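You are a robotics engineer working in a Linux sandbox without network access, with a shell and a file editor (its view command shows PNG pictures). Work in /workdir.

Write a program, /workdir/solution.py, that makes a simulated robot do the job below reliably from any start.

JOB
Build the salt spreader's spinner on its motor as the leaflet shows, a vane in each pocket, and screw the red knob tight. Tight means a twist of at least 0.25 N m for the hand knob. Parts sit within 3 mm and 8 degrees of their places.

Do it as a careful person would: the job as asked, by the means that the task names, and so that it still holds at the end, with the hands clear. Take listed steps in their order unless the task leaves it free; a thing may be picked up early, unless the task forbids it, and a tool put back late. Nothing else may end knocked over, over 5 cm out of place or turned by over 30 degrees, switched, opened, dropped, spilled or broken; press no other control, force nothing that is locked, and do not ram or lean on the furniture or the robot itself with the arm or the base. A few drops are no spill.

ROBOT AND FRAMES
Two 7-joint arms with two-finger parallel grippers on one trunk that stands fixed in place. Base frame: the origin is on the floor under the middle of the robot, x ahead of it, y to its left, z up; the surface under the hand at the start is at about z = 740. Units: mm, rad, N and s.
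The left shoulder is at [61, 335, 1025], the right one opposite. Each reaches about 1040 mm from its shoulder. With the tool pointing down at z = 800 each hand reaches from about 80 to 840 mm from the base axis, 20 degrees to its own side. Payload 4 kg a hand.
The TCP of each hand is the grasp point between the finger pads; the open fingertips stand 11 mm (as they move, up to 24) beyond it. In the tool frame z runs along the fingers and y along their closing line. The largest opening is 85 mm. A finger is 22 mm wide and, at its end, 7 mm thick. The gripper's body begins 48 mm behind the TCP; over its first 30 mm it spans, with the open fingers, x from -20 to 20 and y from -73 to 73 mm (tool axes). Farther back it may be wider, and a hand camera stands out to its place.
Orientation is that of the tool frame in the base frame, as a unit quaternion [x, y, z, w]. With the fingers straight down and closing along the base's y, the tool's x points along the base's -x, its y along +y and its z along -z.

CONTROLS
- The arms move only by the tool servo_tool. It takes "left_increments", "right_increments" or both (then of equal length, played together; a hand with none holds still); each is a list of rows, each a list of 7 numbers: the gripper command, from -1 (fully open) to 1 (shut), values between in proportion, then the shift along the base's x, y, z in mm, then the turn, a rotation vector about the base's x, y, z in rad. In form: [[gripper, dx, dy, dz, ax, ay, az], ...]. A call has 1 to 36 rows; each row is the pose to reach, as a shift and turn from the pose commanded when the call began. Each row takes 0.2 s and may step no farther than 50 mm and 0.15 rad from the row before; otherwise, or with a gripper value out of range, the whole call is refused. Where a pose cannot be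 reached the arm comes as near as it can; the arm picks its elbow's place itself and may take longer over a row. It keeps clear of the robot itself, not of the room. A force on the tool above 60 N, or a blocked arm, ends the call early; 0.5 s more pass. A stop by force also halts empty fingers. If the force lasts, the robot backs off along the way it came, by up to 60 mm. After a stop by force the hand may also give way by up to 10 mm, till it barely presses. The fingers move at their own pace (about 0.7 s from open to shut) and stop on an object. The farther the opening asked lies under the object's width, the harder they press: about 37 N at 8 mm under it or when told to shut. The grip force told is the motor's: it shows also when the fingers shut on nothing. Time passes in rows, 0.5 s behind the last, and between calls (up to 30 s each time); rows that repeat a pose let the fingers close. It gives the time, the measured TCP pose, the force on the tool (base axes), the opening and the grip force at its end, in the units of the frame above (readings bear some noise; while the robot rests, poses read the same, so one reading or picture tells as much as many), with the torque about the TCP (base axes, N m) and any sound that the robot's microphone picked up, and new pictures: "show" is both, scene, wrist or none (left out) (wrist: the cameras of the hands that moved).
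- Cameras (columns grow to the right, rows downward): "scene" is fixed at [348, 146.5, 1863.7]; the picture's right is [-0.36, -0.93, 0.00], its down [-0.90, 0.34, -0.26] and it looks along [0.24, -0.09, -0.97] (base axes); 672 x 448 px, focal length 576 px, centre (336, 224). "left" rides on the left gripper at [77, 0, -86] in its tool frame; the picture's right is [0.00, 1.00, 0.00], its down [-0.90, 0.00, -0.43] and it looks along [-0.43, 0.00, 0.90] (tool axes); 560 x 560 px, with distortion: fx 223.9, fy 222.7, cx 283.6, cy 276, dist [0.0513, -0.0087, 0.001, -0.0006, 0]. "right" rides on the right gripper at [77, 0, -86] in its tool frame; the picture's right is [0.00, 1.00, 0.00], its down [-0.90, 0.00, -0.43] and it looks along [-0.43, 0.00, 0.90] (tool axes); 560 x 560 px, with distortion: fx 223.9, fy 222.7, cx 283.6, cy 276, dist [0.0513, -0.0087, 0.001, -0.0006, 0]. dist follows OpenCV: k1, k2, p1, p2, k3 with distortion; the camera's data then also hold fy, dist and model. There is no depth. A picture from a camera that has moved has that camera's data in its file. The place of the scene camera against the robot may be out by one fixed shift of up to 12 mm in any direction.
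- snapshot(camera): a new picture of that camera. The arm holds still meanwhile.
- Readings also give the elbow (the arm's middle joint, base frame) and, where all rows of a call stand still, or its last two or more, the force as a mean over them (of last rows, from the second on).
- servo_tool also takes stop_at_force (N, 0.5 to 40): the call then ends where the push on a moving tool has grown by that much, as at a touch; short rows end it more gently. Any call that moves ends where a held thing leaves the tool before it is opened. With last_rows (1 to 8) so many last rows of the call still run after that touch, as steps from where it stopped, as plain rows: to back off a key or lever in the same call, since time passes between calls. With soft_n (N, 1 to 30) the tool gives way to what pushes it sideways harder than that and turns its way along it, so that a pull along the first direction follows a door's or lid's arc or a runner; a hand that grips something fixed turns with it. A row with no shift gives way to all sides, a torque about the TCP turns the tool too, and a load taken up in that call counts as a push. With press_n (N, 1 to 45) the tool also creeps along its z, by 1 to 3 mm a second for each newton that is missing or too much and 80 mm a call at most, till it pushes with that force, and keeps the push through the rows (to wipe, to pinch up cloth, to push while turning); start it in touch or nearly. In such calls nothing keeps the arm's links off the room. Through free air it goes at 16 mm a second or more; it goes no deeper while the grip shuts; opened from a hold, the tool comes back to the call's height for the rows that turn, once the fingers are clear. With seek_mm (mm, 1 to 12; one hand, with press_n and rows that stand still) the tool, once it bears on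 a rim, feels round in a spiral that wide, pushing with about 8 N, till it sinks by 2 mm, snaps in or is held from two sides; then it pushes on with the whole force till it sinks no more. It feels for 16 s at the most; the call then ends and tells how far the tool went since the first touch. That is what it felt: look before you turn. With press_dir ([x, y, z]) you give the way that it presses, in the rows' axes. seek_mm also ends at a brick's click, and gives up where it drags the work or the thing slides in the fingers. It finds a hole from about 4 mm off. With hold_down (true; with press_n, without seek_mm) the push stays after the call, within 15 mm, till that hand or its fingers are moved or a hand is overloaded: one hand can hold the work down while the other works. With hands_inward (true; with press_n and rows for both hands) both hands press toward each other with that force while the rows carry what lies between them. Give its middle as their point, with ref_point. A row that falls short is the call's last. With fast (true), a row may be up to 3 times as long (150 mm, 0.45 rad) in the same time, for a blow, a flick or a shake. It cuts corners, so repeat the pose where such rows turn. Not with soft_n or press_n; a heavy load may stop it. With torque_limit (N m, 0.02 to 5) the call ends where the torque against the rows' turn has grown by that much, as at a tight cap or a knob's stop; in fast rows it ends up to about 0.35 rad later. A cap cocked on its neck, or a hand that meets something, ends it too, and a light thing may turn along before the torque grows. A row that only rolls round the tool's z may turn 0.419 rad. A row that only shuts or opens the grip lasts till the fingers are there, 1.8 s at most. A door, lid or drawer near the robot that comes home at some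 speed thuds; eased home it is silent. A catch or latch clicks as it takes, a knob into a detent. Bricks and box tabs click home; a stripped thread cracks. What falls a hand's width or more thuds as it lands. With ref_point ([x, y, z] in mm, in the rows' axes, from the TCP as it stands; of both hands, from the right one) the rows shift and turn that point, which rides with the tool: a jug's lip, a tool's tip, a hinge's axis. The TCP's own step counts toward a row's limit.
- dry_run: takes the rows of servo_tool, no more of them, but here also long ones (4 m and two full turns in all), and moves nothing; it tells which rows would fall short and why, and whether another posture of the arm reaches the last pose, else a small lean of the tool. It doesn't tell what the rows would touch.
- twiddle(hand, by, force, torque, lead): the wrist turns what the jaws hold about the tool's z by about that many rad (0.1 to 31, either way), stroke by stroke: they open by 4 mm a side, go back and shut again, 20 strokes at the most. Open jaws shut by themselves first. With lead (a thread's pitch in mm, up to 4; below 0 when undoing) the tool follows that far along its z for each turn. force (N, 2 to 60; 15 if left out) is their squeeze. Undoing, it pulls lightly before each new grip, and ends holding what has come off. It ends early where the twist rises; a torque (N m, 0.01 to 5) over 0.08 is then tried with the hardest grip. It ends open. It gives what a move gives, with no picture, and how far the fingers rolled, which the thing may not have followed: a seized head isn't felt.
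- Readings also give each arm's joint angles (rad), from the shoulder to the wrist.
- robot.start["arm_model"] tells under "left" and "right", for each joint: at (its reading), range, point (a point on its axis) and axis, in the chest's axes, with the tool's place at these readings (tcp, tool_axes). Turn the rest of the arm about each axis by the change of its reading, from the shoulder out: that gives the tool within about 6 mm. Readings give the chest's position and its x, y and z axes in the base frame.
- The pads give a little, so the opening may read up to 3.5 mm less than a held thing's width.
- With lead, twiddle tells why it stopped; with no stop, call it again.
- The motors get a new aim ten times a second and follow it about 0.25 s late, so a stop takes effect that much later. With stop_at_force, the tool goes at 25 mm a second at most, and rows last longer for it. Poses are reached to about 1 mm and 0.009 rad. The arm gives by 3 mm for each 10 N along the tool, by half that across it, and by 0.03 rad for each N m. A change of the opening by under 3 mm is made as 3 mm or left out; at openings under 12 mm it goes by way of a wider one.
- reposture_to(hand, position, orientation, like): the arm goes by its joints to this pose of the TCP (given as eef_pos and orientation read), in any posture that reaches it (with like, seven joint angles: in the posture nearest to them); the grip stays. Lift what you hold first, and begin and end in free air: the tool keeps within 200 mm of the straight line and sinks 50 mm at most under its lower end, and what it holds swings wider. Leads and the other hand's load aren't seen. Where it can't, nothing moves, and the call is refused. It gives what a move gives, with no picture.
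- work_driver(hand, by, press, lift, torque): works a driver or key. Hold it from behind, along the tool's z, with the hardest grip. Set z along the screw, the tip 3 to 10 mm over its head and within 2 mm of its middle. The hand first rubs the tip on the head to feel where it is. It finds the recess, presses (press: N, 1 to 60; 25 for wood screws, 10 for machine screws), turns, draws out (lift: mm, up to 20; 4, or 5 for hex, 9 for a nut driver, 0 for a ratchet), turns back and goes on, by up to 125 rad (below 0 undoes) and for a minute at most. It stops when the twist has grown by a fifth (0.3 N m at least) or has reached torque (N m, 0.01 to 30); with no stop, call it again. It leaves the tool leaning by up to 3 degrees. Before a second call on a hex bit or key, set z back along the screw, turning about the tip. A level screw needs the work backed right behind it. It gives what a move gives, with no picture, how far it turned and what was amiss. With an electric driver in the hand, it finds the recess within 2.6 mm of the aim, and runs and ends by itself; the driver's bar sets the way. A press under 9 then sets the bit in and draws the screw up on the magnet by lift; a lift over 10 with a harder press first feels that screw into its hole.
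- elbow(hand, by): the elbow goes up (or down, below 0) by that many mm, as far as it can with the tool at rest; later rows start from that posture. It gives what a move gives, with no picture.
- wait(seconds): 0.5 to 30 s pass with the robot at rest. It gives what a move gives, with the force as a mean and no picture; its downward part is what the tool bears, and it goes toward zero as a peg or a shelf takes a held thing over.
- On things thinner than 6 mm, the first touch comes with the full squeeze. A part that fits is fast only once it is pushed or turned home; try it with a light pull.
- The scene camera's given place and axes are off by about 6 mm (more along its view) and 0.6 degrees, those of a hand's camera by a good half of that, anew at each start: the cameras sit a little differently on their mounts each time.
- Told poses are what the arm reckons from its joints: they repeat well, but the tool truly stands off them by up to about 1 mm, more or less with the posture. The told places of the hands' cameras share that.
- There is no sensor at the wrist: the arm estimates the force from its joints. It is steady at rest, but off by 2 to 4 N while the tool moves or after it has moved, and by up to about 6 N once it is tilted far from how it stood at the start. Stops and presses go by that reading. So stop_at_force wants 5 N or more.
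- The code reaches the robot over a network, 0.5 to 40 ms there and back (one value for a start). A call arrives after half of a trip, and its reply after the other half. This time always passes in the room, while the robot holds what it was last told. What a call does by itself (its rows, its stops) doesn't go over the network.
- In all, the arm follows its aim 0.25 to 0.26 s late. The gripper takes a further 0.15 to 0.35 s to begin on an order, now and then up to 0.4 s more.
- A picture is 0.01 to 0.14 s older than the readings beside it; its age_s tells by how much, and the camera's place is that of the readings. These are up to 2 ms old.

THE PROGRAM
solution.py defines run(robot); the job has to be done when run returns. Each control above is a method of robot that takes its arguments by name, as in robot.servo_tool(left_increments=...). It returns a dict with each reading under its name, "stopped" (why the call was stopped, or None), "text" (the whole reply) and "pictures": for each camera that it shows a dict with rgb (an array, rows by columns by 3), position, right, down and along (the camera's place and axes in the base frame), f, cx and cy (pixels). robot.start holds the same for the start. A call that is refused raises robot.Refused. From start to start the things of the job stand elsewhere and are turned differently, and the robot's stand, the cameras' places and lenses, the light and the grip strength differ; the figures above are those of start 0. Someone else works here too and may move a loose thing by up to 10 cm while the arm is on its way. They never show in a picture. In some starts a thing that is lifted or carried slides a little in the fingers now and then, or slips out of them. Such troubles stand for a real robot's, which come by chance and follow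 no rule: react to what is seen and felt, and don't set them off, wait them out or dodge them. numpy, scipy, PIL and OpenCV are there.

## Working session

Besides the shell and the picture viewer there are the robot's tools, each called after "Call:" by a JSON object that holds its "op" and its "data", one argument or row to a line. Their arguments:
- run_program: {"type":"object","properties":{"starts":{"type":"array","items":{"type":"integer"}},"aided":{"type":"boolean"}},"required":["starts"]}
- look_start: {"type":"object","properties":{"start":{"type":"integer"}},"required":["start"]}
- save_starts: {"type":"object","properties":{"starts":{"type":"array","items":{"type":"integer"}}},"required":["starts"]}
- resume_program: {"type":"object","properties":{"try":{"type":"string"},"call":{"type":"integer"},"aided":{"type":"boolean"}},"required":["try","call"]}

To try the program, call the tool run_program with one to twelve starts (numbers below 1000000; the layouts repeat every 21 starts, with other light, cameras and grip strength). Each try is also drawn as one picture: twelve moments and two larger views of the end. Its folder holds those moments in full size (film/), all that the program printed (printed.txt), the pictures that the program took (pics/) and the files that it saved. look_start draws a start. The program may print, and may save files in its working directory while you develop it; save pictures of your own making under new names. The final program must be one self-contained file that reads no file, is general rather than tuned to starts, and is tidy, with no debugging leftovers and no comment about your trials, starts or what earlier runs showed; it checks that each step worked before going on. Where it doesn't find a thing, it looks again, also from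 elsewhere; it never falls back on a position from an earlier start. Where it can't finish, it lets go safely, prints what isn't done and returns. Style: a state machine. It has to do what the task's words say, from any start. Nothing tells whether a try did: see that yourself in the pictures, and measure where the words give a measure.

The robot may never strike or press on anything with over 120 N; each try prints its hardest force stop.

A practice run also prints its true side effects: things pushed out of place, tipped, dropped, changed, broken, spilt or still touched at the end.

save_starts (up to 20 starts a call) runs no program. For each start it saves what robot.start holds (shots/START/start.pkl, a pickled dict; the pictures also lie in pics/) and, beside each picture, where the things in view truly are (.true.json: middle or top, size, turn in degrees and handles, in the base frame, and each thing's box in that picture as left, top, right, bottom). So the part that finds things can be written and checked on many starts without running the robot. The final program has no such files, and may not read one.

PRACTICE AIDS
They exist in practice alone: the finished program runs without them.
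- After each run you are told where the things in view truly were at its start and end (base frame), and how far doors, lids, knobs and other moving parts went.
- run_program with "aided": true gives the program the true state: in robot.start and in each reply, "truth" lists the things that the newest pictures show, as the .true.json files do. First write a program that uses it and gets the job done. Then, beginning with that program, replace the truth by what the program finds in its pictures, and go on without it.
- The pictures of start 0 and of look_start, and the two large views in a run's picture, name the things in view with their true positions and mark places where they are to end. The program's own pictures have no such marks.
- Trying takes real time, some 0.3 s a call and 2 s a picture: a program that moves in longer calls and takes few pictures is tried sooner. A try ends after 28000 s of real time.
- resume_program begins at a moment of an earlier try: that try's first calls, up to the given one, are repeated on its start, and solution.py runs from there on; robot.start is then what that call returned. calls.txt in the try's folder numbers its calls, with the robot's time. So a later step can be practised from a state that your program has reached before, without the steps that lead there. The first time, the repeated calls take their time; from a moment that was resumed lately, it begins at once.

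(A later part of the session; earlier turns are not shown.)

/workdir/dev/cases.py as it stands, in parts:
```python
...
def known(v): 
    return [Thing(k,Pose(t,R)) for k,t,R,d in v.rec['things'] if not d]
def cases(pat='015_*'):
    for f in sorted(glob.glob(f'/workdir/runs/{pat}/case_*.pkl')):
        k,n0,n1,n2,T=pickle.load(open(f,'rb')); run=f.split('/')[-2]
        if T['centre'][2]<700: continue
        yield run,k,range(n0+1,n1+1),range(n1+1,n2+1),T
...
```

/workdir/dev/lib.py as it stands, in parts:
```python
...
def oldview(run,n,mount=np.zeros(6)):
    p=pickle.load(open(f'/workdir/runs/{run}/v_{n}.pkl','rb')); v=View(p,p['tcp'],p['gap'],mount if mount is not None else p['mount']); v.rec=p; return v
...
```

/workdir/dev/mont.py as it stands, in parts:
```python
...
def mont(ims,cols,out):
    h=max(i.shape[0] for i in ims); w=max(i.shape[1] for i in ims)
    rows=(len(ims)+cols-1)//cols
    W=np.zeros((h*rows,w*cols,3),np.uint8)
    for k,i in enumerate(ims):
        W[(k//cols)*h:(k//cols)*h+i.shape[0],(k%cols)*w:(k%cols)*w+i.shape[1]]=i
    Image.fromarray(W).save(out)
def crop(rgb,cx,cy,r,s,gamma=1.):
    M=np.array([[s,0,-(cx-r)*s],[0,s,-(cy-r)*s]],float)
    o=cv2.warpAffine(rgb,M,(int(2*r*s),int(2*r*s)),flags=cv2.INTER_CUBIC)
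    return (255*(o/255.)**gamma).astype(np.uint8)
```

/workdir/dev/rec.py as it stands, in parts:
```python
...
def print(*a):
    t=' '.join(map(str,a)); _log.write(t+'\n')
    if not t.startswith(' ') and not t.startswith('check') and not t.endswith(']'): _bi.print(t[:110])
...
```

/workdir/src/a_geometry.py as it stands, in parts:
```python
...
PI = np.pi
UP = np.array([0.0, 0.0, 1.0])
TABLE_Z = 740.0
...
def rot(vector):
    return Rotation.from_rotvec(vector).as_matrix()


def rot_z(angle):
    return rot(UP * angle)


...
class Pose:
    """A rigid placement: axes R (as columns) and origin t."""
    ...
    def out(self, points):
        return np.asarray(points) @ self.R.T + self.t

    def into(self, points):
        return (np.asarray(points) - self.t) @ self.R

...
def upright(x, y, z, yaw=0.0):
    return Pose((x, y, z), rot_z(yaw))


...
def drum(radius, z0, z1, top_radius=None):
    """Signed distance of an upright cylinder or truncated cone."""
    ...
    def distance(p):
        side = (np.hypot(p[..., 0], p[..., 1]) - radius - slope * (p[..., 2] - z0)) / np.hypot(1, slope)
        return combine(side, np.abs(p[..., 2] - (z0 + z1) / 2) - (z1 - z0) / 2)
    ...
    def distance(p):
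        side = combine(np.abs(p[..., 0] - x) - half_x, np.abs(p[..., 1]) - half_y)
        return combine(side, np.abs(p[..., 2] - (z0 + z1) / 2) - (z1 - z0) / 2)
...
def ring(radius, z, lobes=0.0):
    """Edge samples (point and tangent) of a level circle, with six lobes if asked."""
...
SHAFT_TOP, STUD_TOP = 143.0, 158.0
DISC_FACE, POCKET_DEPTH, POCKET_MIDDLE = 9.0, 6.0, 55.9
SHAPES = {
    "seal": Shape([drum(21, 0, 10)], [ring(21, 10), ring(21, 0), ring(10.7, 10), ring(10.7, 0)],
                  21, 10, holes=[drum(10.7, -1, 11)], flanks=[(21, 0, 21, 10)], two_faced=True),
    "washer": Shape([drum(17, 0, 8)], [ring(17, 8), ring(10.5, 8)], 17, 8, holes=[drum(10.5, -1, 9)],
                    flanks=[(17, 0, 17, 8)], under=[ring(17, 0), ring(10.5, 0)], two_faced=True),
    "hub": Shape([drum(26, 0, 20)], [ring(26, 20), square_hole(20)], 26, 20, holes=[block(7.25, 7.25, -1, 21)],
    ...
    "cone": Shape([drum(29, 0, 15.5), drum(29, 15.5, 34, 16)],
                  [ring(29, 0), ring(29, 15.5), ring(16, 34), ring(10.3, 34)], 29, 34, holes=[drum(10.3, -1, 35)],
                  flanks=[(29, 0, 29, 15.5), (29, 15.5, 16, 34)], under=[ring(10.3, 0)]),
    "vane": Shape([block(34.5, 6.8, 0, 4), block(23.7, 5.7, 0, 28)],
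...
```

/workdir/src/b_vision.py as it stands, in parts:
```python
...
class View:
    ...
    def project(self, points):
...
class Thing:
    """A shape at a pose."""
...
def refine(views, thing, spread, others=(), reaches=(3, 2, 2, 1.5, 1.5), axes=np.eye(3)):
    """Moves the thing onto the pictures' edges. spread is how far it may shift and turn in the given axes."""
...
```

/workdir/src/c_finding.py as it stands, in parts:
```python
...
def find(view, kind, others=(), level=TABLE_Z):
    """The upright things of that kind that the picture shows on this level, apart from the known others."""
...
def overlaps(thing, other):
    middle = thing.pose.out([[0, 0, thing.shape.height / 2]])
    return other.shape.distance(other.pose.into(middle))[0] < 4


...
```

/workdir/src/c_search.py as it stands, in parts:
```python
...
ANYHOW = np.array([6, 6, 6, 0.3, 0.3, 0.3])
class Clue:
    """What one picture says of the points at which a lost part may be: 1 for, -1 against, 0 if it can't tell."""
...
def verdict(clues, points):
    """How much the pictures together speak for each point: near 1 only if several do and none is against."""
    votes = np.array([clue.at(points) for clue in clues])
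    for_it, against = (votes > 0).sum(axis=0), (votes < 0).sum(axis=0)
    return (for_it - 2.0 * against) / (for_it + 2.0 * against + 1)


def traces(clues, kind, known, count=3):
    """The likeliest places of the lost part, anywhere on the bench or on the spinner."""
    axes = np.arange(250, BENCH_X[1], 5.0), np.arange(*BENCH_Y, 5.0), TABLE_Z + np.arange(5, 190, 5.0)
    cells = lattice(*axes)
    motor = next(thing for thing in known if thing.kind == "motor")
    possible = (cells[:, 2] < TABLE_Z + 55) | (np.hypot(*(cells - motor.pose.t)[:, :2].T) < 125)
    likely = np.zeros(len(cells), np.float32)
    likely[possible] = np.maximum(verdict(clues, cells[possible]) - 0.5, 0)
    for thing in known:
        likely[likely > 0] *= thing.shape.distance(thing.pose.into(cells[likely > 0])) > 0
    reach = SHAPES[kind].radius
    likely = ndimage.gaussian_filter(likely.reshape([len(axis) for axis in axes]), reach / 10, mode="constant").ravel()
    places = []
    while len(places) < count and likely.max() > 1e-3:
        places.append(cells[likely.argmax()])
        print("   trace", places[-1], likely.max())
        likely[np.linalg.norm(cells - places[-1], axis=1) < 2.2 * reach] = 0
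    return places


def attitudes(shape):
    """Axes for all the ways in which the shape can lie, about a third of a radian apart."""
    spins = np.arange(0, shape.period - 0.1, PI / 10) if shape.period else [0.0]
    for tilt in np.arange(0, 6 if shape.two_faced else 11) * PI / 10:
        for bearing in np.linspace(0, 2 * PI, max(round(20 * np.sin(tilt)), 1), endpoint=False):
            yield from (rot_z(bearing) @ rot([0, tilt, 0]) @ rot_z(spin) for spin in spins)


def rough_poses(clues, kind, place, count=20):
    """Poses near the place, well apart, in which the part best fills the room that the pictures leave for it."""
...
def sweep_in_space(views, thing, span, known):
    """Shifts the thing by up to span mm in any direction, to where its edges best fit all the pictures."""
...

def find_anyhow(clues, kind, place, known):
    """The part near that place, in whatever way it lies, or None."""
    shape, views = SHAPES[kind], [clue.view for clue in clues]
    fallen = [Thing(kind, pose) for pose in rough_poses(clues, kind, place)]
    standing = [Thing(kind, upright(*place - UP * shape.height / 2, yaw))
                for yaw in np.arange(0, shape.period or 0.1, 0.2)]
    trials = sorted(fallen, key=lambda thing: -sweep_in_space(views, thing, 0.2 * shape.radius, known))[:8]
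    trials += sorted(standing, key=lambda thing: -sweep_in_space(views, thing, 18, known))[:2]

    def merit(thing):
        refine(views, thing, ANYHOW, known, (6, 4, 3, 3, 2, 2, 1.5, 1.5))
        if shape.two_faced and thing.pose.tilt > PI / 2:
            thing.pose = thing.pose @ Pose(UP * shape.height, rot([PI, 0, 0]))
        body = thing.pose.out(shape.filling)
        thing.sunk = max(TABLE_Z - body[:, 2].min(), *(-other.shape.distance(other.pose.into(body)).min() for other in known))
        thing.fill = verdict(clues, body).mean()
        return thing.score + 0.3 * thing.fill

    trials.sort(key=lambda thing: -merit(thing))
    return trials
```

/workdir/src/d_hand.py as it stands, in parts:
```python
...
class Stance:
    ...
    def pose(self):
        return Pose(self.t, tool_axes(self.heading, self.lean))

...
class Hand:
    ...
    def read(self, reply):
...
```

```bash
cd /workdir && ls dev && cat dev/rec.py dev/h_data.py dev/tsearch.py dev/cases.py dev/resume.sh dev/lib.py dev/mont.py
```

```text
base.py
cam.py
cases.py
fitdims.py
h_data.py
kin.py
lib.py
m1.py
m2.py
m3.py
meas.py
mont.py
padfit.py
rec.py
resume.sh
t1.py
t10.py
t11.py
t12.py
t13.py
t14.py
t15.py
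t16.py
t2.py
t3.py
t4.py
t5.py
t6.py
t7.py
t8.py
t9.py
tfind.py
tplan.py
tsearch.py
x1.py


import pickle as _pk, time as _time
np.set_printoptions(precision=2,suppress=True,linewidth=200)
import builtins as _bi
_log=open('log.txt','w',buffering=1); _calls=[0]
def print(*a):
    t=' '.join(map(str,a)); _log.write(t+'\n')
    if not t.startswith(' ') and not t.startswith('check') and not t.endswith(']'): _bi.print(t[:110])
def _pack(o,memo):
    if isinstance(o,(list,tuple)): return type(o)(_pack(x,memo) for x in o)
    if isinstance(o,dict): return {k:_pack(x,memo) for k,x in o.items()}
    if type(o).__name__ in ('Job','Hand','Bench','Thing','Pose','Plan','Stance','Step','Grip'):
        if id(o) not in memo:
            memo[id(o)]=d={'__c':type(o).__name__}
            d.update({k:_pack(x,memo) for k,x in o.__dict__.items() if k not in('robot','shape','_r')})
        return memo[id(o)]
    return o
def _unpack(d,robot,memo):
    if isinstance(d,(list,tuple)): return type(d)(_unpack(x,robot,memo) for x in d)
    if isinstance(d,dict) and '__c' in d:
        if id(d) not in memo:
            c=globals()[d['__c']]; o=memo[id(d)]=c.__new__(c)
            if c is Job: o.__init__(robot)
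            if c is Bench: o.__init__()
            o.__dict__.update({k:_unpack(x,robot,memo) for k,x in d.items() if k!='__c'})
            if c in(Job,Hand): o.robot=robot
            if c is Thing: o.shape=SHAPES[o.kind]
        return memo[id(d)]
    if isinstance(d,dict): return {k:_unpack(x,robot,memo) for k,x in d.items()}
    return d
class _Counted:
    def __init__(s,r): s._r=r; s.start=r.start; s.Refused=r.Refused
    def __getattr__(s,n):
        f=getattr(s._r,n)
        def g(**k):
            _calls[0]+=1; r=f(**k)
            if n=='twiddle': print('    twiddle',k,r['stopped'],[l for l in r['text'].split('\n') if any(w in l for w in('rolled','strokes',k['hand']+'_eef',k['hand']+'_wrist'))])
            return r
        return g
_run=run
def run(robot): _run(_Counted(robot))
_n=[0]; _job=[None]; _t=[0.0]
_SHORT={'shaft seal':'seal','drive hub':'hub','spinner disc':'disc','spinner vane':'vane','clamp cone':'cone','salt agitator':'agitator','thrust washer':'washer','hand knob':'knob'}
def _rec(self):
    r=self.robot.snapshot(camera=self.side); p=dict(r['pictures'][self.side])
    v=View(p,self.pose.t,self.gap,self.mount); _n[0]+=1; v.n=_n[0]; J=_job[0]
    p.update(tcp=v.tool.t,R=v.tool.R,gap=v.gap,mount=self.mount,truth=r.get('truth'),side=self.side,state=J._state,
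             things=[(t.kind,t.pose.t,t.pose.R,t.doubted) for t in J.bench.things()],held=None if J.held is None else (J.plan.part.kind,J.held.t,J.held.R),
             lost=J.lost and (J.lost.kind,J.lost.pose.t),part=J.plan and (J.plan.part.kind,J.plan.part.pose.t,J.plan.part.pose.R))
    _pk.dump(p,open(f'v_{_n[0]:03d}.pkl','wb'))
    s=f'    look {v.n}'
    if J._state=='search' and r.get('truth'):
        s+=' '+str([(x['centre'],x['yaw'],x['tilt']) for x in r['truth'] if _SHORT.get(x['name'])==J.lost.kind and not any(np.linalg.norm(t.middle-x['centre'])<4 for t in J.bench.things())])
    elif J.plan and r.get('truth'):
        q=(self.pose@J.held) if J.held is not None else J.plan.part.pose
        T=[x for x in r['truth'] if _SHORT.get(x['name'])==J.plan.part.kind]
        if T:
            x=min(T,key=lambda x:flat_distance(x['centre'],q.t)); s+=f" true {x['centre']} yaw {x['yaw']} tilt {x['tilt']} | mine {q.out([0,0,J.plan.part.shape.height/2])} {np.degrees(q.yaw):.1f} tilt {np.degrees(q.tilt):.1f}"
    print(s); return v
Hand.look=_rec
_send=Hand.send
def _s(self,poses,**o):
    st=_send(self,poses,**o); r=self._r
    t=[l for l in r['text'].split('\n') if not any(w in l for w in ('_eef','_orien','_ft_','_wrist','_finger','_grasp','_joint','_elbow','chest','allow a turn','mean force','time:','truth'))]
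    print(f"    {self.side[0]} t={r['time']:.0f} n={len(poses)} {self.pose.t} h={self.heading:.2f} l={self.stance.lean:.2f} err={self.pose.t-poses[-1].t} F={np.array(r[self.side+'_ft_force'])} gap={self.gap} sq={self.squeeze} tq={self.torque} j={self.joints[[0,4,5,6]]} {o if o else ''} {' '.join(t)[:150]}")
    return st
Hand.send=_s
_read=Hand.read
def _r(self,reply): self._r=reply; return _read(self,reply)
Hand.read=_r
def _wrap(name):
    f=getattr(Job,name)
    def g(self):
        _job[0]=self; self._state=name; t0=_time.process_time(); print(f'{name.upper()} @{_calls[0]} [{self.steps[0].name if self.steps else ""}]')
        _pk.dump((name,_pack(self,{})),open(f'job_{_calls[0]:03d}_{name}.pkl','wb'))
        try: return f(self)
        finally:
            if name=='choose' and self.plan: p=self.plan; print(f'  plan {p.hand.side} {p.part.kind} {p.part.pose.t} h={p.pick.heading:.2f} l={p.pick.lean:.2f} cost={p.cost:.1f} w={p.width} away={p.away} spot={p.spot}')
            if name in('set_cameras',):
                for h in self.hands: print('  mount',h.side,h.mount[:3],np.degrees(h.mount[3:]),h.motor and (h.motor.t,np.degrees(h.motor.yaw).round(2)))
                for t in self.bench.things(): print('  ',t.kind,t.pose.t,round(np.degrees(t.pose.yaw)),round(t.score,2),t.doubted)
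            if _time.process_time()-t0>3: print(f'  cpu {_time.process_time()-t0:.1f}')
    setattr(Job,name,g)
for _x in State:
    if _x is not State.END: _wrap(_x.name.lower())


# harness: drop parts on purpose and take search pictures
_rng=np.random.default_rng()
_carry=Job.carry
_mode=[None]
def _drop(self):
    hand=self.hand
    stance=best_release(self.plan,self.held,self.step,self.bench)[1]
    balls=np.vstack([hand_balls(hand.gap),load_balls(self.plan.part.kind,self.held)])
    way=in_steps([hand.stance,*route(hand,stance,balls,self.bench.things(),self.bench.motor.pose.t,True)],22.)
    k=max(len(way)-1-int(_rng.integers(1,9)),1); lo=max(k-12,0)
    if lo: hand.go(*way[:lo],pace=23)
    g=[hand.grip]*(k-lo)+[1-2*(self.plan.width+10)/85]*3
    rows=[[a,*map(float,s.t-hand.aim.t),*map(float,rot_vector(s.pose.R@hand.aim.R.T))] for a,s in zip(g,way[lo:k+3])]
    hand.grip=g[-1]; hand.read(self.robot.servo_tool(**{hand.side+'_increments':rows}))
    print('  DROP',self.plan.part.kind,way[k].t)
def _dcarry(self):
    if _mode[0] is None: _mode[0]=int(_rng.random()<0.3)
    if self.plan.spot is not None or (self.step.name in('seal','hub','disc','vane 1','vane 2') and not _mode[0]): return _carry(self)
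    if self.step.name=='vane 2': self.steps=[]; return State.FINISH
    if self.step.name=='vane 1': self.steps=[]; return State.FINISH
    _drop(self); raise Setback('dropped')
Job.carry=_dcarry
def _dsearch(self):
    self._state='search'; self.plan=None; lost=self.lost
    if lost in self.bench.loose: self.bench.loose.remove(lost)
    n0=_n[0]; p=lost.middle; p[2]=TABLE_Z+(60 if flat_distance(p,self.bench.motor.pose.t)<110 else 15)
    self.look_round(p,300)
    T=[x for n in range(n0+1,_n[0]+1) for x in _pk.load(open(f'v_{n:03d}.pkl','rb'))['truth'] if _SHORT.get(x['name'])==lost.kind and not any(np.linalg.norm(t.middle-x['centre'])<6 for t in self.bench.things())]
    n1=_n[0]
    if T:
        self.look_round(np.array(T[0]['centre'])+_rng.normal(0,4,3),200)
        _pk.dump((lost.kind,n0,n1,_n[0],T[0]),open(f'case_{n0:03d}.pkl','wb')); _bi.print(lost.kind,T[0]['centre'],T[0]['tilt'])
        t=Thing(lost.kind,upright(*T[0]['centre'][:2],T[0]['centre'][2]-lost.shape.height/2,np.radians(T[0]['yaw']))); self.bench.built['x%d'%n0]=t
    else: _bi.print(lost.kind,'unseen')
    self.lost=None; self.steps.pop(0); self.tries=0; self.failures=[]
    return State.CHOOSE
Job.search=_dsearch
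from cases import *
import builtins,io,contextlib
mode=sys.argv[1]; sel=list(map(int,sys.argv[3:])); pat=sys.argv[2]
for i,(run,k,W,C,T) in enumerate(cases(pat)):
    if sel and i not in sel: continue
    t0=time.time(); c=np.array(T['centre']); head=f"{i} {k} z{c[2]:.0f} t{T['tilt']}:"
    if mode=='t':
        V=[oldview(run,f'{n:03d}',None) for n in W]; K=known(V[0]); b=io.StringIO()
        with contextlib.redirect_stdout(b): P=traces([Clue(v,k,K) for v in V],k,K)
        L=[float(l.split()[-1]) for l in b.getvalue().split('\n') if l]
        print(head,' '.join(f'{np.linalg.norm(p-c):.0f}/{l*1000:.0f}' for p,l in zip(P,L)),f'{time.time()-t0:.0f}s',end=' | ',flush=True)
    else:
        V=[oldview(run,f'{n:03d}',None) for n in C]; K=known(V[0])
        R=find_anyhow([Clue(v,k,K) for v in V],k,c+np.random.default_rng(i).normal(0,4,3),K)
        ok=lambda t: np.linalg.norm(t.middle-c)<3.5 and abs(np.degrees(t.pose.tilt)-(min(T['tilt'],180-T['tilt']) if t.shape.two_faced else T['tilt']))<10
        d=lambda t: f"d{np.linalg.norm(t.middle-c):.1f} t{np.degrees(t.pose.tilt):.0f} s{t.score:.2f} f{t.fill:.2f} k{t.sunk:.0f}"
        bad=[t for t in R if not ok(t)]; good=[t for t in R if ok(t)]
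        print(head,'OK' if ok(R[0]) else 'BAD',d(good[0]) if good else '-','||',d(bad[0]) if bad else '-',f'{time.time()-t0:.0f}s',flush=True)
from lib import *
def known(v): 
    return [Thing(k,Pose(t,R)) for k,t,R,d in v.rec['things'] if not d]
def cases(pat='015_*'):
    for f in sorted(glob.glob(f'/workdir/runs/{pat}/case_*.pkl')):
        k,n0,n1,n2,T=pickle.load(open(f,'rb')); run=f.split('/')[-2]
        if T['centre'][2]<700: continue
        yield run,k,range(n0+1,n1+1),range(n1+1,n2+1),T
if __name__=='__main__':
    ims=[]
    for i,(run,k,W,C,T) in enumerate(cases()):
        print(i,run[-2:],k,T['centre'],T['tilt'],len(W),len(C),end=' | ')
        if i in map(int,sys.argv[1:]):
          for n in list(C)[:3]:
            v=oldview(run,f'{n:03d}',None); c=v.project(np.array(T['centre'])); ims.append(crop(v.rgb,c[0],c[1],65,1.6,.85))
    if ims: mont(ims,6,'/workdir/pics/a.png')
#!/bin/bash
# usage: resume.sh RUN jobfile-stem [extra.py]  : builds solution.py that resumes
cd /workdir; ./mk.sh $3
python - "$1" "$2" <<'P'
import sys,base64,glob
f=glob.glob(f'/workdir/runs/{sys.argv[1]}/job_{sys.argv[2]}*.pkl'); print(f)
b=base64.b64encode(open(sorted(f)[0],'rb').read()).decode()
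open('/workdir/solution.py','a').write(f"""
import base64 as _b64
def run(robot):
    name,d=_pk.loads(_b64.b64decode('{b}')); _calls[0]={int(sys.argv[2][:3])}
    J=_unpack(d,_Counted(robot),{{}}); J._state=name; _job[0]=J
    if 'experiment' in globals(): return experiment(J)
    J.run(State[name.upper()])
""")
P
import glob,pickle,json,sys,time
for f in sorted(glob.glob('/workdir/src/[a-y]_*.py')): exec(compile(open(f).read(),f,'exec'))
from mont import *
np.set_printoptions(precision=2,suppress=True,linewidth=170)
def oldview(run,n,mount=np.zeros(6)):
    p=pickle.load(open(f'/workdir/runs/{run}/v_{n}.pkl','rb')); v=View(p,p['tcp'],p['gap'],mount if mount is not None else p['mount']); v.rec=p; return v
def startview(s,h):
    S=pickle.load(open(f'/workdir/shots/{s}/start.pkl','rb'))
    return View(S['pictures'][h],S[h+'_eef_pos'],S[h+'_finger_gap'],np.zeros(6))
def overlay(v,thing,others=(),size=320,pad=8,gamma=.8,text=None):
    o=Outline.of(v,thing,others); uv=o.drawn(thing.pose)[0] if len(o.edges) else v.project(thing.pose.t[None])
    c=(uv.max(0)+uv.min(0))/2; r=np.ptp(uv,axis=0).max()/2+pad; s=size/2/r
    im=crop(v.rgb,c[0],c[1],r+.01,s,gamma)[:size,:size].copy()
    for u in uv: cv2.circle(im,tuple(int(round(a*4)) for a in (u-c+r)*s),4,(0,255,0),-1,cv2.LINE_AA,2)
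    if text: cv2.putText(im,text,(3,14),0,.45,(255,255,0),1)
    return im
def fm(m): return f'{m[:3]} {np.degrees(m[3:6])}'
KIND={'shaft seal':'seal','drive hub':'hub','spinner disc':'disc','spinner vane':'vane','clamp cone':'cone','salt agitator':'agitator','thrust washer':'washer','hand knob':'knob'}
def truth(s):
    out=[]
    for c in ('scene','left','right'):
        for x in json.load(open(f'/workdir/shots/{s}/pics/000_{c}.true.json'))['things']:
            if x['name'] in KIND and not any(flat_distance(t.pose.t,x['centre'])<3 for t in out):
                out.append(Thing(KIND[x['name']],upright(*x['centre'][:2],740,np.radians(x['yaw']))))
    return out+[Thing('motor',upright(660,0,740))]
import sys,pickle,numpy as np,cv2
from PIL import Image
def mont(ims,cols,out):
    h=max(i.shape[0] for i in ims); w=max(i.shape[1] for i in ims)
    rows=(len(ims)+cols-1)//cols
    W=np.zeros((h*rows,w*cols,3),np.uint8)
    for k,i in enumerate(ims):
        W[(k//cols)*h:(k//cols)*h+i.shape[0],(k%cols)*w:(k%cols)*w+i.shape[1]]=i
    Image.fromarray(W).save(out)
def crop(rgb,cx,cy,r,s,gamma=1.):
    M=np.array([[s,0,-(cx-r)*s],[0,s,-(cy-r)*s]],float)
    o=cv2.warpAffine(rgb,M,(int(2*r*s),int(2*r*s)),flags=cv2.INTER_CUBIC)
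    return (255*(o/255.)**gamma).astype(np.uint8)
```

```bash
cd /workdir/dev && python cases.py | tr '|' '\n' | awk '{$1=$1};1' | paste - - | column -t -s$'\t'
```

```text
bash: column: command not found
```

```bash
cd /workdir/dev && python cases.py; echo; time python tsearch.py t '015_*'
```

```text
0 40 vane [601.0, -21.0, 831.0] 93 4 4 | 1 40 vane [659.0, -56.0, 832.0] 0 4 4 | 2 40 cone [660.0, 0.0, 853.0] 4 4 4 | 3 40 agitator [605.0, -134.0, 749.0] 180 4 4 | 4 40 washer [659.0, 1.0, 874.0] 5 4 4 | 5 41 agitator [654.0, -93.0, 749.0] 0 4 4 | 6 42 seal [540.0, -212.0, 745.0] 0 4 4 | 7 42 hub [559.0, -23.0, 750.0] 0 4 4 | 8 42 agitator [629.0, -92.0, 749.0] 0 4 4 | 9 43 seal [587.0, -215.0, 745.0] 0 4 4 | 10 43 hub [660.0, 0.0, 795.0] 0 4 4 | 11 45 vane [611.0, -377.0, 754.0] 0 4 4 | 12 45 vane [473.0, 2.0, 754.0] 180 4 4 | 13 45 cone [660.0, -1.0, 841.0] 0 4 4 | 14 45 agitator [695.0, -51.0, 833.0] 0 4 4 | 15 45 washer [660.0, 0.0, 862.0] 0 4 4 | 16 45 knob [264.0, 21.0, 759.0] 71 4 4 | 17 46 vane [568.0, 12.0, 838.0] 0 4 4 | 18 46 vane [627.0, -84.0, 838.0] 0 4 4 | 19 46 cone [661.0, 0.0, 859.0] 8 4 4 | 20 46 agitator [430.0, -329.0, 749.0] 0 4 4 | 21 46 washer [718.0, -120.0, 744.0] 180 4 4 | 22 47 vane [601.0, -27.0, 831.0] 93 4 4 | 23 47 vane [579.0, -159.0, 754.0] 0 4 4 | 24 47 cone [653.0, -55.0, 841.0] 0 4 4 | 25 47 agitator [660.0, 0.0, 848.0] 0 4 4 | 26 47 washer [660.0, 0.0, 861.0] 0 4 4 | 27 48 seal [573.0, -155.0, 745.0] 0 4 4 | 28 48 hub [660.0, 0.0, 795.0] 0 4 4 | 29 49 agitator [659.0, -99.0, 749.0] 0 4 4 | 30 50 vane [604.0, -57.0, 838.0] 0 4 4 | 31 50 vane [659.0, -71.0, 838.0] 0 4 4 | 32 50 cone [499.0, -291.0, 757.0] 0 4 4 | 33 50 agitator [582.0, -355.0, 749.0] 0 4 4 | 34 50 washer [659.0, 2.0, 876.0] 40 4 4 | 35 51 vane [511.0, -51.0, 747.0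] 93 4 4 | 36 51 vane [681.0, -118.0, 747.0] 93 4 4 | 37 51 cone [627.0, -32.0, 848.0] 16 4 4 | 38 51 agitator [684.0, -60.0, 833.0] 0 4 4 | 39 51 washer [660.0, 0.0, 843.0] 0 4 4 | 40 51 knob [388.0, 166.0, 755.0] 180 4 4 | 
0 vane z831 t93: 2/30 1s | 1 vane z832 t0: 5/42 77/1 1s | 2 cone z853 t4: 16/121 79/32 50/18 1s | 3 agitator z749 t180: 129/113 7/94 73/88 1s | 4 washer z874 t5: 148/172 34/138 134/126 1s | 5 agitator z749 t0: 12/127 558/109 523/105 1s | 6 seal z745 t0: 12/45 36/3 0s | 7 hub z750 t0: 155/148 20/130 122/113 1s | 8 agitator z749 t0: 18/131 455/114 563/111 1s | 9 seal z745 t0: 8/64 41/2 448/2 1s | 10 hub z795 t0: 260/84 329/69 483/64 1s | 11 vane z754 t0: 401/44 400/35 330/11 1s | 12 vane z754 t180: 347/15 259/7 256/3 1s | 13 cone z841 t0: 14/67 51/3 55/1 1s | 14 agitator z833 t0: 460/115 142/114 50/101 1s | 15 washer z862 t0: 140/184 139/179 114/160 1s | 16 knob z759 t71: 448/25 407/7 409/7 1s | 17 vane z838 t0: 9/31 1s | 18 vane z838 t0: 3/38 269/3 1s | 19 cone z859 t8: 10/141 75/42 58/8 1s | 20 agitator z749 t0: 10/94 166/22 213/16 1s | 21 washer z744 t180: 268/158 169/153 183/141 1s | 22 vane z831 t93: 5/30 376/19 628/4 1s | 23 vane z754 t0: 6/28 157/1 1s | 24 cone z841 t0: 6/153 60/4 68/4 1s | 25 agitator z848 t0: 139/128 504/114 125/100 1s | 26 washer z861 t0: 137/177 153/175 153/165 1s | 27 seal z745 t0: 9/54 325/3 39/2 1s | 28 hub z795 t0: 58/66 80/65 487/60 1s | 29 agitator z749 t0: 14/119 550/114 414/102 1s | 30 vane z838 t0: 4/32 393/22 604/11 1s | 31 vane z838 t0: 6/22 271/2 1s | 32 cone z757 t0: 9/123 61/4 1s | 33 agitator z749 t0: 321/115 237/110 244/103 1s | 34 washer z876 t40: 149/189 150/173 33/161 1s | 35 vane z747 t93: 3/55 295/36 252/1 1s | 36 vane z747 t93: 9/58 515/3 198/2 1s | 37 cone z848 t16: 5/179 68/23 60/4 1s | 38 agitator z833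 t0: 160/136 120/98 63/89 1s | 39 washer z843 t0: 146/210 124/186 117/156 1s | 40 knob z755 t180: 310/7 336/4 365/4 1s | 
real	0m26.291s
user	0m33.223s
sys	0m0.882s
```

```bash
cd /workdir && python - <<'P'
import re
s=open('src/c_search.py').read()
s=s.replace('''        print("   trace", places[-1], likely.max())\n''','')
s=s.replace('''def attitudes(shape):''','''def suspects(clues, kind, known):
    """Places worth a close look: where the part seems to lie level, on the shaft too, and where its colour shows."""
    views = [clue.view for clue in clues]
    levels = [TABLE_Z] + [thing.pose.t[2] + DISC_FACE for thing in known if thing.kind == "disc"]
    level = [thing for view in views for z in levels for thing in find(view, kind, known, z)]
    if kind != "vane":
        motor = next(thing for thing in known if thing.kind == "motor")
        level += [Thing(kind, motor.pose @ upright(0, 0, z)) for z in np.arange(45, STUD_TOP, 7)]
    for thing in level:
        refine(views, thing, np.array([3, 3, 5, 0.05, 0.05, 0.1]), known, (4, 3, 2, 1.5))
    level = [thing for thing in level if thing.score > 0.55 and misfit(thing, known) < 6.5]
    places = []
    for place in [thing.middle for thing in sorted(level, key=lambda thing: -thing.score)] + traces(clues, kind, known):
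        if all(np.linalg.norm(place - other) > 20 for other in places):
            places.append(place)
    return places


def misfit(thing, known):
    """How far the thing would be sunk into the table or the known things, or else would float over them."""
    body = thing.pose.out(thing.shape.filling)
    gaps = [other.shape.distance(other.pose.into(body)).min() for other in known]
    return abs(min(body[:, 2].min() - TABLE_Z, *gaps))


def attitudes(shape):''')
s=s.replace('''        body = thing.pose.out(shape.filling)
        thing.sunk = max(TABLE_Z - body[:, 2].min(), *(-other.shape.distance(other.pose.into(body)).min() for other in known))
        thing.fill = verdict(clues, body).mean()
        return thing.score + 0.3 * thing.fill
''','''        thing.sunk = misfit(thing, known)
        thing.fill = verdict(clues, thing.pose.out(shape.filling)).mean()
        return thing.score + 0.3 * thing.fill - 0.03 * max(thing.sunk - 3, 0)
''')
open('src/c_search.py','w').write(s)
s=open('src/c_finding.py').read()
s=s.replace("other.pose.into(middle))[0] < 4","other.pose.into(middle))[0] < 3")
open('src/c_finding.py','w').write(s)
s=open('dev/tsearch.py').read()
s=s.replace('''        with contextlib.redirect_stdout(b): P=traces([Clue(v,k,K) for v in V],k,K)
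        L=[float(l.split()[-1]) for l in b.getvalue().split('\\n') if l]
        print(head,' '.join(f'{np.linalg.norm(p-c):.0f}/{l*1000:.0f}' for p,l in zip(P,L)),f'{time.time()-t0:.0f}s',end=' | ',flush=True)''','''        P=suspects([Clue(v,k,K) for v in V],k,K)
        print(head,' '.join(f'{np.linalg.norm(p-c):.0f}' for p in P),f'({time.time()-t0:.0f}s)',end=' | ',flush=True)''')
open('dev/tsearch.py','w').write(s)
P
cd dev; export OMP_NUM_THREADS=1 OPENBLAS_NUM_THREADS=1; (python tsearch.py t '015_*' > /tmp/t.txt 2>&1 &) ; time python tsearch.py f '015_*' > /tmp/f.txt; cat /tmp/t.txt; echo; cat /tmp/f.txt
```

```text
0 vane z831 t93: 2 (4s) | 1 vane z832 t0: 4 77 (4s) | 2 cone z853 t4: 1 79 50 (3s) | 3 agitator z749 t180: 0 129 73 (5s) | 4 washer z874 t5: 1 148 34 134 (2s) | 5 agitator z749 t0: 1 558 523 (5s) | 6 seal z745 t0: 1 36 (3s) | 7 hub z750 t0: 2 155 20 122 (4s) | 8 agitator z749 t0: 2 455 563 (5s) | 9 seal z745 t0: 0 41 448 (3s) | 10 hub z795 t0: 0 260 329 483 (3s) | 11 vane z754 t0: 401 400 330 (3s) | 12 vane z754 t180: 347 259 256 (2s) | 13 cone z841 t0: 14 51 55 (4s) | 14 agitator z833 t0: 2 460 142 50 (5s) | 15 washer z862 t0: 2 140 139 114 (3s) | 16 knob z759 t71: 448 407 409 (3s) | 17 vane z838 t0: 2 (3s) | 18 vane z838 t0: 1 269 (3s) | 19 cone z859 t8: 1 75 58 (4s) | 20 agitator z749 t0: 1 166 213 (4s) | 21 washer z744 t180: 1 268 169 183 (3s) | 22 vane z831 t93: 5 376 628 (3s) | 23 vane z754 t0: 1 157 (3s) | 24 cone z841 t0: 1 60 68 (4s) | 25 agitator z848 t0: 1 139 504 125 (5s) | 26 washer z861 t0: 1 24 137 153 153 (3s) | 27 seal z745 t0: 1 325 39 (3s) | 28 hub z795 t0: 1 58 80 487 (3s) | 29 agitator z749 t0: 2 550 414 (6s) | 30 vane z838 t0: 2 393 604 (4s) | 
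0 vane z831 t93: OK d0.7 t94 s0.68 f0.58 k0 || d2.8 t82 s0.51 f0.57 k4 4s
1 vane z832 t0: OK d1.1 t2 s0.87 f0.54 k4 || d3.4 t173 s0.51 f0.46 k4 4s
2 cone z853 t4: OK d0.7 t4 s0.85 f0.73 k3 || d16.1 t174 s0.50 f0.74 k9 3s
3 agitator z749 t180: OK d0.4 t2 s0.77 f0.65 k1 || d10.3 t75 s0.26 f0.67 k19 2s
4 washer z874 t5: OK d0.7 t4 s0.95 f0.32 k0 || d2.7 t31 s0.47 f0.26 k4 2s
5 agitator z749 t0: OK d1.0 t0 s0.76 f0.67 k1 || d14.6 t21 s0.26 f0.73 k18 2s
6 seal z745 t0: OK d1.1 t1 s0.86 f0.68 k0 || d1.8 t22 s0.48 f0.52 k5 1s
7 hub z750 t0: OK d0.8 t1 s0.78 f0.48 k0 || d14.5 t6 s0.32 f0.64 k16 2s
8 agitator z749 t0: OK d1.1 t3 s0.72 f0.66 k0 || d7.9 t51 s0.24 f0.68 k9 3s
9 seal z745 t0: OK d0.2 t0 s0.93 f0.70 k1 || d0.6 t14 s0.55 f0.69 k4 1s
10 hub z795 t0: OK d0.5 t1 s0.94 f0.03 k0 || d24.4 t89 s0.28 f0.09 k1 3s
11 vane z754 t0: OK d1.8 t1 s0.64 f0.11 k5 || d2.2 t22 s0.47 f0.06 k5 3s
12 vane z754 t180: OK d2.3 t178 s0.65 f0.61 k0 || d2.7 t1 s0.52 f0.54 k1 3s
13 cone z841 t0: OK d1.8 t1 s0.83 f0.65 k8 || d19.1 t179 s0.70 f0.55 k9 3s
14 agitator z833 t0: OK d2.0 t2 s0.72 f0.03 k0 || d7.2 t24 s0.37 f0.08 k3 3s
15 washer z862 t0: OK d2.0 t2 s0.97 f0.22 k1 || d11.4 t12 s0.31 f0.19 k4 2s
16 knob z759 t71: OK d0.9 t72 s0.76 f0.80 k2 || d2.4 t160 s0.34 f0.72 k2 2s
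17 vane z838 t0: OK d0.8 t3 s0.73 f0.53 k2 || d4.3 t13 s0.55 f0.41 k1 4s
18 vane z838 t0: OK d1.0 t0 s0.71 f0.72 k1 || d4.7 t28 s0.51 f0.53 k3 4s
19 cone z859 t8: OK d1.4 t8 s0.93 f0.75 k0 || d16.9 t172 s0.71 f0.75 k12 3s
20 agitator z749 t0: OK d1.2 t1 s0.80 f0.56 k2 || d3.8 t18 s0.32 f0.57 k3 2s
21 washer z744 t180: OK d1.2 t0 s0.99 f0.54 k2 || d2.4 t29 s0.63 f0.58 k4 2s
22 vane z831 t93: BAD - || d3.5 t81 s0.64 f0.44 k4 4s
23 vane z754 t0: OK d1.8 t0 s0.69 f0.38 k0 || d3.7 t27 s0.52 f0.35 k2 3s
24 cone z841 t0: OK d0.8 t0 s0.92 f0.76 k1 || d18.2 t180 s0.69 f0.60 k4 3s
25 agitator z848 t0: OK d0.5 t3 s0.71 f-0.10 k1 || d36.8 t18 s0.30 f0.49 k1 3s
26 washer z861 t0: OK d0.6 t1 s0.91 f0.06 k0 || d12.6 t50 s0.23 f0.16 k0 2s
27 seal z745 t0: OK d1.2 t0 s0.98 f0.72 k1 || d4.4 t17 s0.50 f0.55 k0 1s
28 hub z795 t0: OK d1.4 t1 s0.87 f0.05 k0 || d25.9 t88 s0.27 f0.08 k5 3s
29 agitator z749 t0: OK d1.7 t0 s0.74 f0.63 k2 || d11.7 t3 s0.33 f0.63 k4 3s
30 vane z838 t0: OK d1.7 t3 s0.73 f0.44 k1 || d1.9 t176 s0.45 f0.36 k0 4s
31 vane z838 t0: OK d2.5 t4 s0.73 f0.59 k1 || d7.6 t177 s0.44 f0.47 k0 4s
32 cone z757 t0: OK d1.9 t1 s0.95 f0.77 k2 || d14.2 t141 s0.41 f0.65 k19 2s
33 agitator z749 t0: OK d1.7 t0 s0.78 f0.68 k2 || d5.7 t20 s0.41 f0.73 k7 2s
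34 washer z876 t40: OK d1.6 t40 s0.68 f0.00 k1 || d3.7 t27 s0.43 f0.27 k1 2s
35 vane z747 t93: OK d1.2 t98 s0.63 f0.75 k0 || d0.7 t83 s0.58 f0.67 k0 3s
36 vane z747 t93: BAD - || d5.3 t16 s0.44 f0.40 k10 4s
37 cone z848 t16: OK d1.1 t17 s0.96 f0.77 k0 || d17.3 t164 s0.67 f0.71 k4 3s
38 agitator z833 t0: OK d0.9 t2 s0.77 f-0.15 k0 || d7.9 t34 s0.24 f0.01 k0 4s
39 washer z843 t0: OK d0.5 t0 s0.90 f0.08 k0 || d4.4 t25 s0.62 f0.19 k3 2s
40 knob z755 t180: OK d0.7 t180 s0.87 f0.80 k2 || d4.0 t23 s0.39 f0.75 k6 2s
real	1m53.297s
user	1m50.970s
sys	0m1.179s
```

```bash
cd /workdir/dev && tail -c 420 /tmp/t.txt; python - <<'P'
from cases import *
ims=[]
for i,(run,k,W,C,T) in enumerate(cases()):
    if i in (22,36,35,12):
        for n in C:
            v=oldview(run,f'{n:03d}',None); c=v.project(np.array(T['centre'])); ims.append(crop(v.rgb,c[0],c[1],60,1.9,.7))
mont(ims,4,'/workdir/pics/a.png')
P
```

```text
: 1 60 68 (4s) | 25 agitator z848 t0: 1 139 504 125 (5s) | 26 washer z861 t0: 1 24 137 153 153 (3s) | 27 seal z745 t0: 1 325 39 (3s) | 28 hub z795 t0: 1 58 80 487 (3s) | 29 agitator z749 t0: 2 550 414 (6s) | 30 vane z838 t0: 2 393 604 (4s) | 31 vane z838 t0: 2 271 (4s) | 32 cone z757 t0: 1 61 (3s) | 33 agitator z749 t0: 1 376 321 237 244 (4s) | 34 washer z876 t40: 149 150 33 (2s) | 35 vane z747 t93: 3 295 252 (3s) | 
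```

View /workdir/pics/a.png

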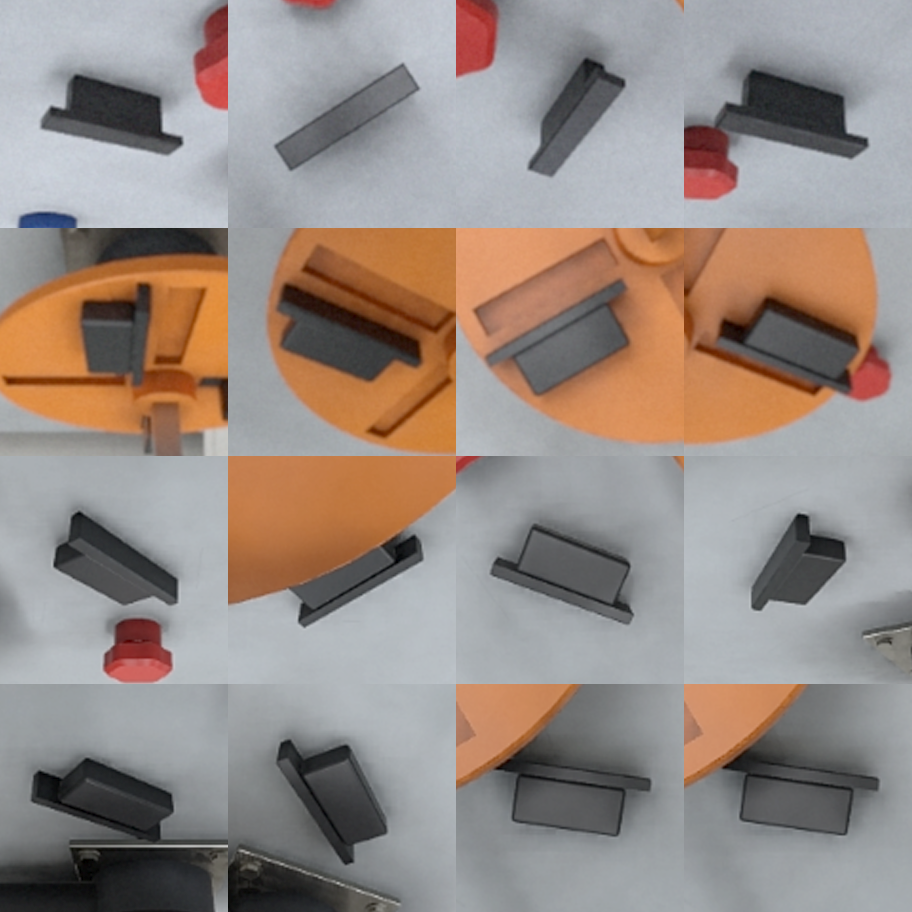

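```bash
cd /workdir && python - <<'P'
s=open('src/c_search.py').read()
i=s.index('def find_anyhow')
s=s[:i]+'''def level_poses(kind, place):
    """The poses, centred on the place, in which the part can rest on a level face."""
    shape = SHAPES[kind]
    rests = ((0, PI), (1.62, 2 * PI), (PI, PI)) if kind == "vane" else ((0, shape.period or 0.1),)
    turns = [rot_z(yaw) @ rot([roll, 0, 0]) for roll, period in rests for yaw in np.arange(0, period, PI / 16)]
    return [Pose(place - axes[:, 2] * shape.height / 2, axes) for axes in turns]


def find_anyhow(clues, kind, place, known):
    """The part near that place, in whatever way it lies, or None."""
    shape, views = SHAPES[kind], [clue.view for clue in clues]

    def likeliest(poses, span, count):
        things = [Thing(kind, pose) for pose in poses]
        return sorted(things, key=lambda thing: -sweep_in_space(views, thing, span, known))[:count]

    def merit(thing):
        refine(views, thing, ANYHOW, known, (6, 4, 3, 3, 2, 2, 1.5, 1.5))
        if shape.two_faced and thing.pose.tilt > PI / 2:
            thing.pose = thing.pose @ Pose(UP * shape.height, rot([PI, 0, 0]))
        colour = verdict(clues, thing.pose.out(shape.filling)).mean()
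        thing.sunk, thing.fill = misfit(thing, known), colour
        return thing.score + 0.3 * colour - 0.03 * max(misfit(thing, known) - 3, 0)

    trials = likeliest(rough_poses(clues, kind, place), 0.2 * shape.radius, 8)
    trials += likeliest(level_poses(kind, place), 18, 5 if kind == "vane" else 2)
    trials.sort(key=lambda thing: -merit(thing))
    return trials
'''
open('src/c_search.py','w').write(s)
s=open('src/a_geometry.py').read()
s=s.replace('''29, 34, holes=[drum(10.3, -1, 35)],
                  flanks=[(29, 0, 29, 15.5), (29, 15.5, 16, 34)], under=[ring(10.3, 0)]),''','''29, 34,
                  holes=[drum(10.3, -1, 35), drum(18.3, -1, 15.5)], flanks=[(29, 0, 29, 15.5), (29, 15.5, 16, 34)],
                  under=[ring(18.3, 0)]),''')
open('src/a_geometry.py','w').write(s)
s=open('dev/tsearch.py').read()
s=s.replace("    else:\n        V=","""    elif mode=='n':
        V=[oldview(run,f'{n:03d}',None) for n in C]; K=known(V[0]); Cl=[Clue(v,k,K) for v in V]
        R=find_anyhow(Cl,k,c,K); K=K+[R[0]]; Cl=[Clue(v,k,K) for v in V]
        for p in suspects(Cl,k,K)[:2]:
            t=find_anyhow(Cl,k,p,K)[0]; print(head,p,f"s{t.score:.2f} f{t.fill:.2f} k{t.sunk:.0f}",end=' | ',flush=True)
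    else:
        V=""")
open('dev/tsearch.py','w').write(s)
P
cd dev; export OMP_NUM_THREADS=1 OPENBLAS_NUM_THREADS=1; (python tsearch.py n '015_*' 0 2 3 4 6 7 10 12 14 16 21 26 31 36 39 40 > /tmp/t.txt 2>&1 &) ; time python tsearch.py f '015_*' 0 1 2 12 13 17 18 22 23 24 30 31 35 36 37 > /tmp/f.txt; sleep 70; cat /tmp/t.txt; echo; cat /tmp/f.txt
```

```text
3 agitator z749 t180: [590.  10. 780.] s0.28 f0.65 k1 | 3 agitator z749 t180: [560.  90. 765.] s0.34 f0.54 k2 | 4 washer z874 t5: [658.93   0.35 873.8 ] s0.95 f0.00 k3 | 4 washer z874 t5: [ 980. -350.  775.] s0.74 f-0.72 k11 | 6 seal z745 t0: [610. 165. 750.] s0.79 f-0.57 k3 | 6 seal z745 t0: [635.  45. 775.] s0.94 f0.00 k6 | 7 hub z750 t0: [670. -65. 805.] s0.34 f0.36 k1 | 7 hub z750 t0: [710. -65. 760.] s0.20 f0.20 k2 | 10 hub z795 t0: [935. -95. 760.] s0.59 f0.24 k3 | 10 hub z795 t0: [ 625. -175.  770.] s0.36 f0.18 k9 | 12 vane z754 t180: [270. -30. 770.] s0.65 f0.61 k3 | 12 vane z754 t180: [275. 200. 770.] s0.75 f0.51 k4 | 14 agitator z833 t0: [ 975. -470.  775.] s0.61 f0.57 k5 | 14 agitator z833 t0: [ 975. -405.  775.] s0.76 f0.64 k2 | 21 washer z744 t180: [ 645. -130.  755.] s0.31 f0.03 k6 | 21 washer z744 t180: [760. -60. 750.] s0.42 f0.28 k3 | 26 washer z861 t0: [659.23   0.71 819.24] s0.97 f0.00 k6 | 26 washer z861 t0: [659.54  -0.06 860.64] s0.91 f0.00 k4 | 31 vane z838 t0: [ 530. -275.  760.] s0.67 f0.36 k11 | 36 vane z747 t93: [ 685. -105.  795.] s0.31 f0.04 k3 | 36 vane z747 t93: [530. -75. 760.] s0.52 f0.10 k6 | 39 washer z843 t0: [659.62   0.13 843.22] s0.90 f0.00 k4 | 39 washer z843 t0: [765. -70. 765.] s0.58 f0.52 k5 | 
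0 vane z831 t93: OK d0.7 t94 s0.69 f0.58 k0 || d0.7 t83 s0.53 f0.53 k1 9s
1 vane z832 t0: OK d1.0 t2 s0.87 f0.54 k4 || d3.4 t173 s0.51 f0.46 k4 8s
2 cone z853 t4: OK d0.7 t4 s0.86 f0.73 k0 || d17.5 t177 s0.62 f0.73 k9 4s
12 vane z754 t180: OK d2.3 t178 s0.65 f0.61 k0 || d2.7 t1 s0.52 f0.54 k1 6s
13 cone z841 t0: OK d1.8 t1 s0.82 f0.64 k0 || d19.0 t178 s0.66 f0.52 k8 4s
17 vane z838 t0: OK d0.8 t3 s0.73 f0.53 k2 || d4.3 t13 s0.55 f0.41 k1 8s
18 vane z838 t0: OK d1.0 t0 s0.71 f0.72 k1 || d4.7 t28 s0.51 f0.53 k3 8s
22 vane z831 t93: OK d1.0 t93 s0.65 f0.46 k0 || d3.5 t81 s0.64 f0.44 k4 8s
23 vane z754 t0: OK d1.8 t0 s0.69 f0.38 k0 || d3.7 t27 s0.52 f0.35 k2 6s
24 cone z841 t0: OK d0.8 t0 s0.93 f0.76 k1 || d18.2 t180 s0.64 f0.56 k4 3s
30 vane z838 t0: OK d1.6 t3 s0.73 f0.43 k1 || d21.9 t175 s0.68 f0.10 k4 8s
31 vane z838 t0: OK d2.5 t4 s0.73 f0.59 k1 || d7.6 t177 s0.44 f0.47 k0 8s
35 vane z747 t93: OK d1.0 t98 s0.65 f0.75 k0 || d0.6 t83 s0.59 f0.67 k0 7s
36 vane z747 t93: OK d1.5 t92 s0.55 f0.45 k3 || d4.4 t93 s0.48 f0.19 k2 8s
37 cone z848 t16: OK d1.1 t17 s0.96 f0.77 k0 || d17.4 t164 s0.63 f0.69 k4 4s
real	1m40.618s
user	1m38.355s
sys	0m1.658s
```

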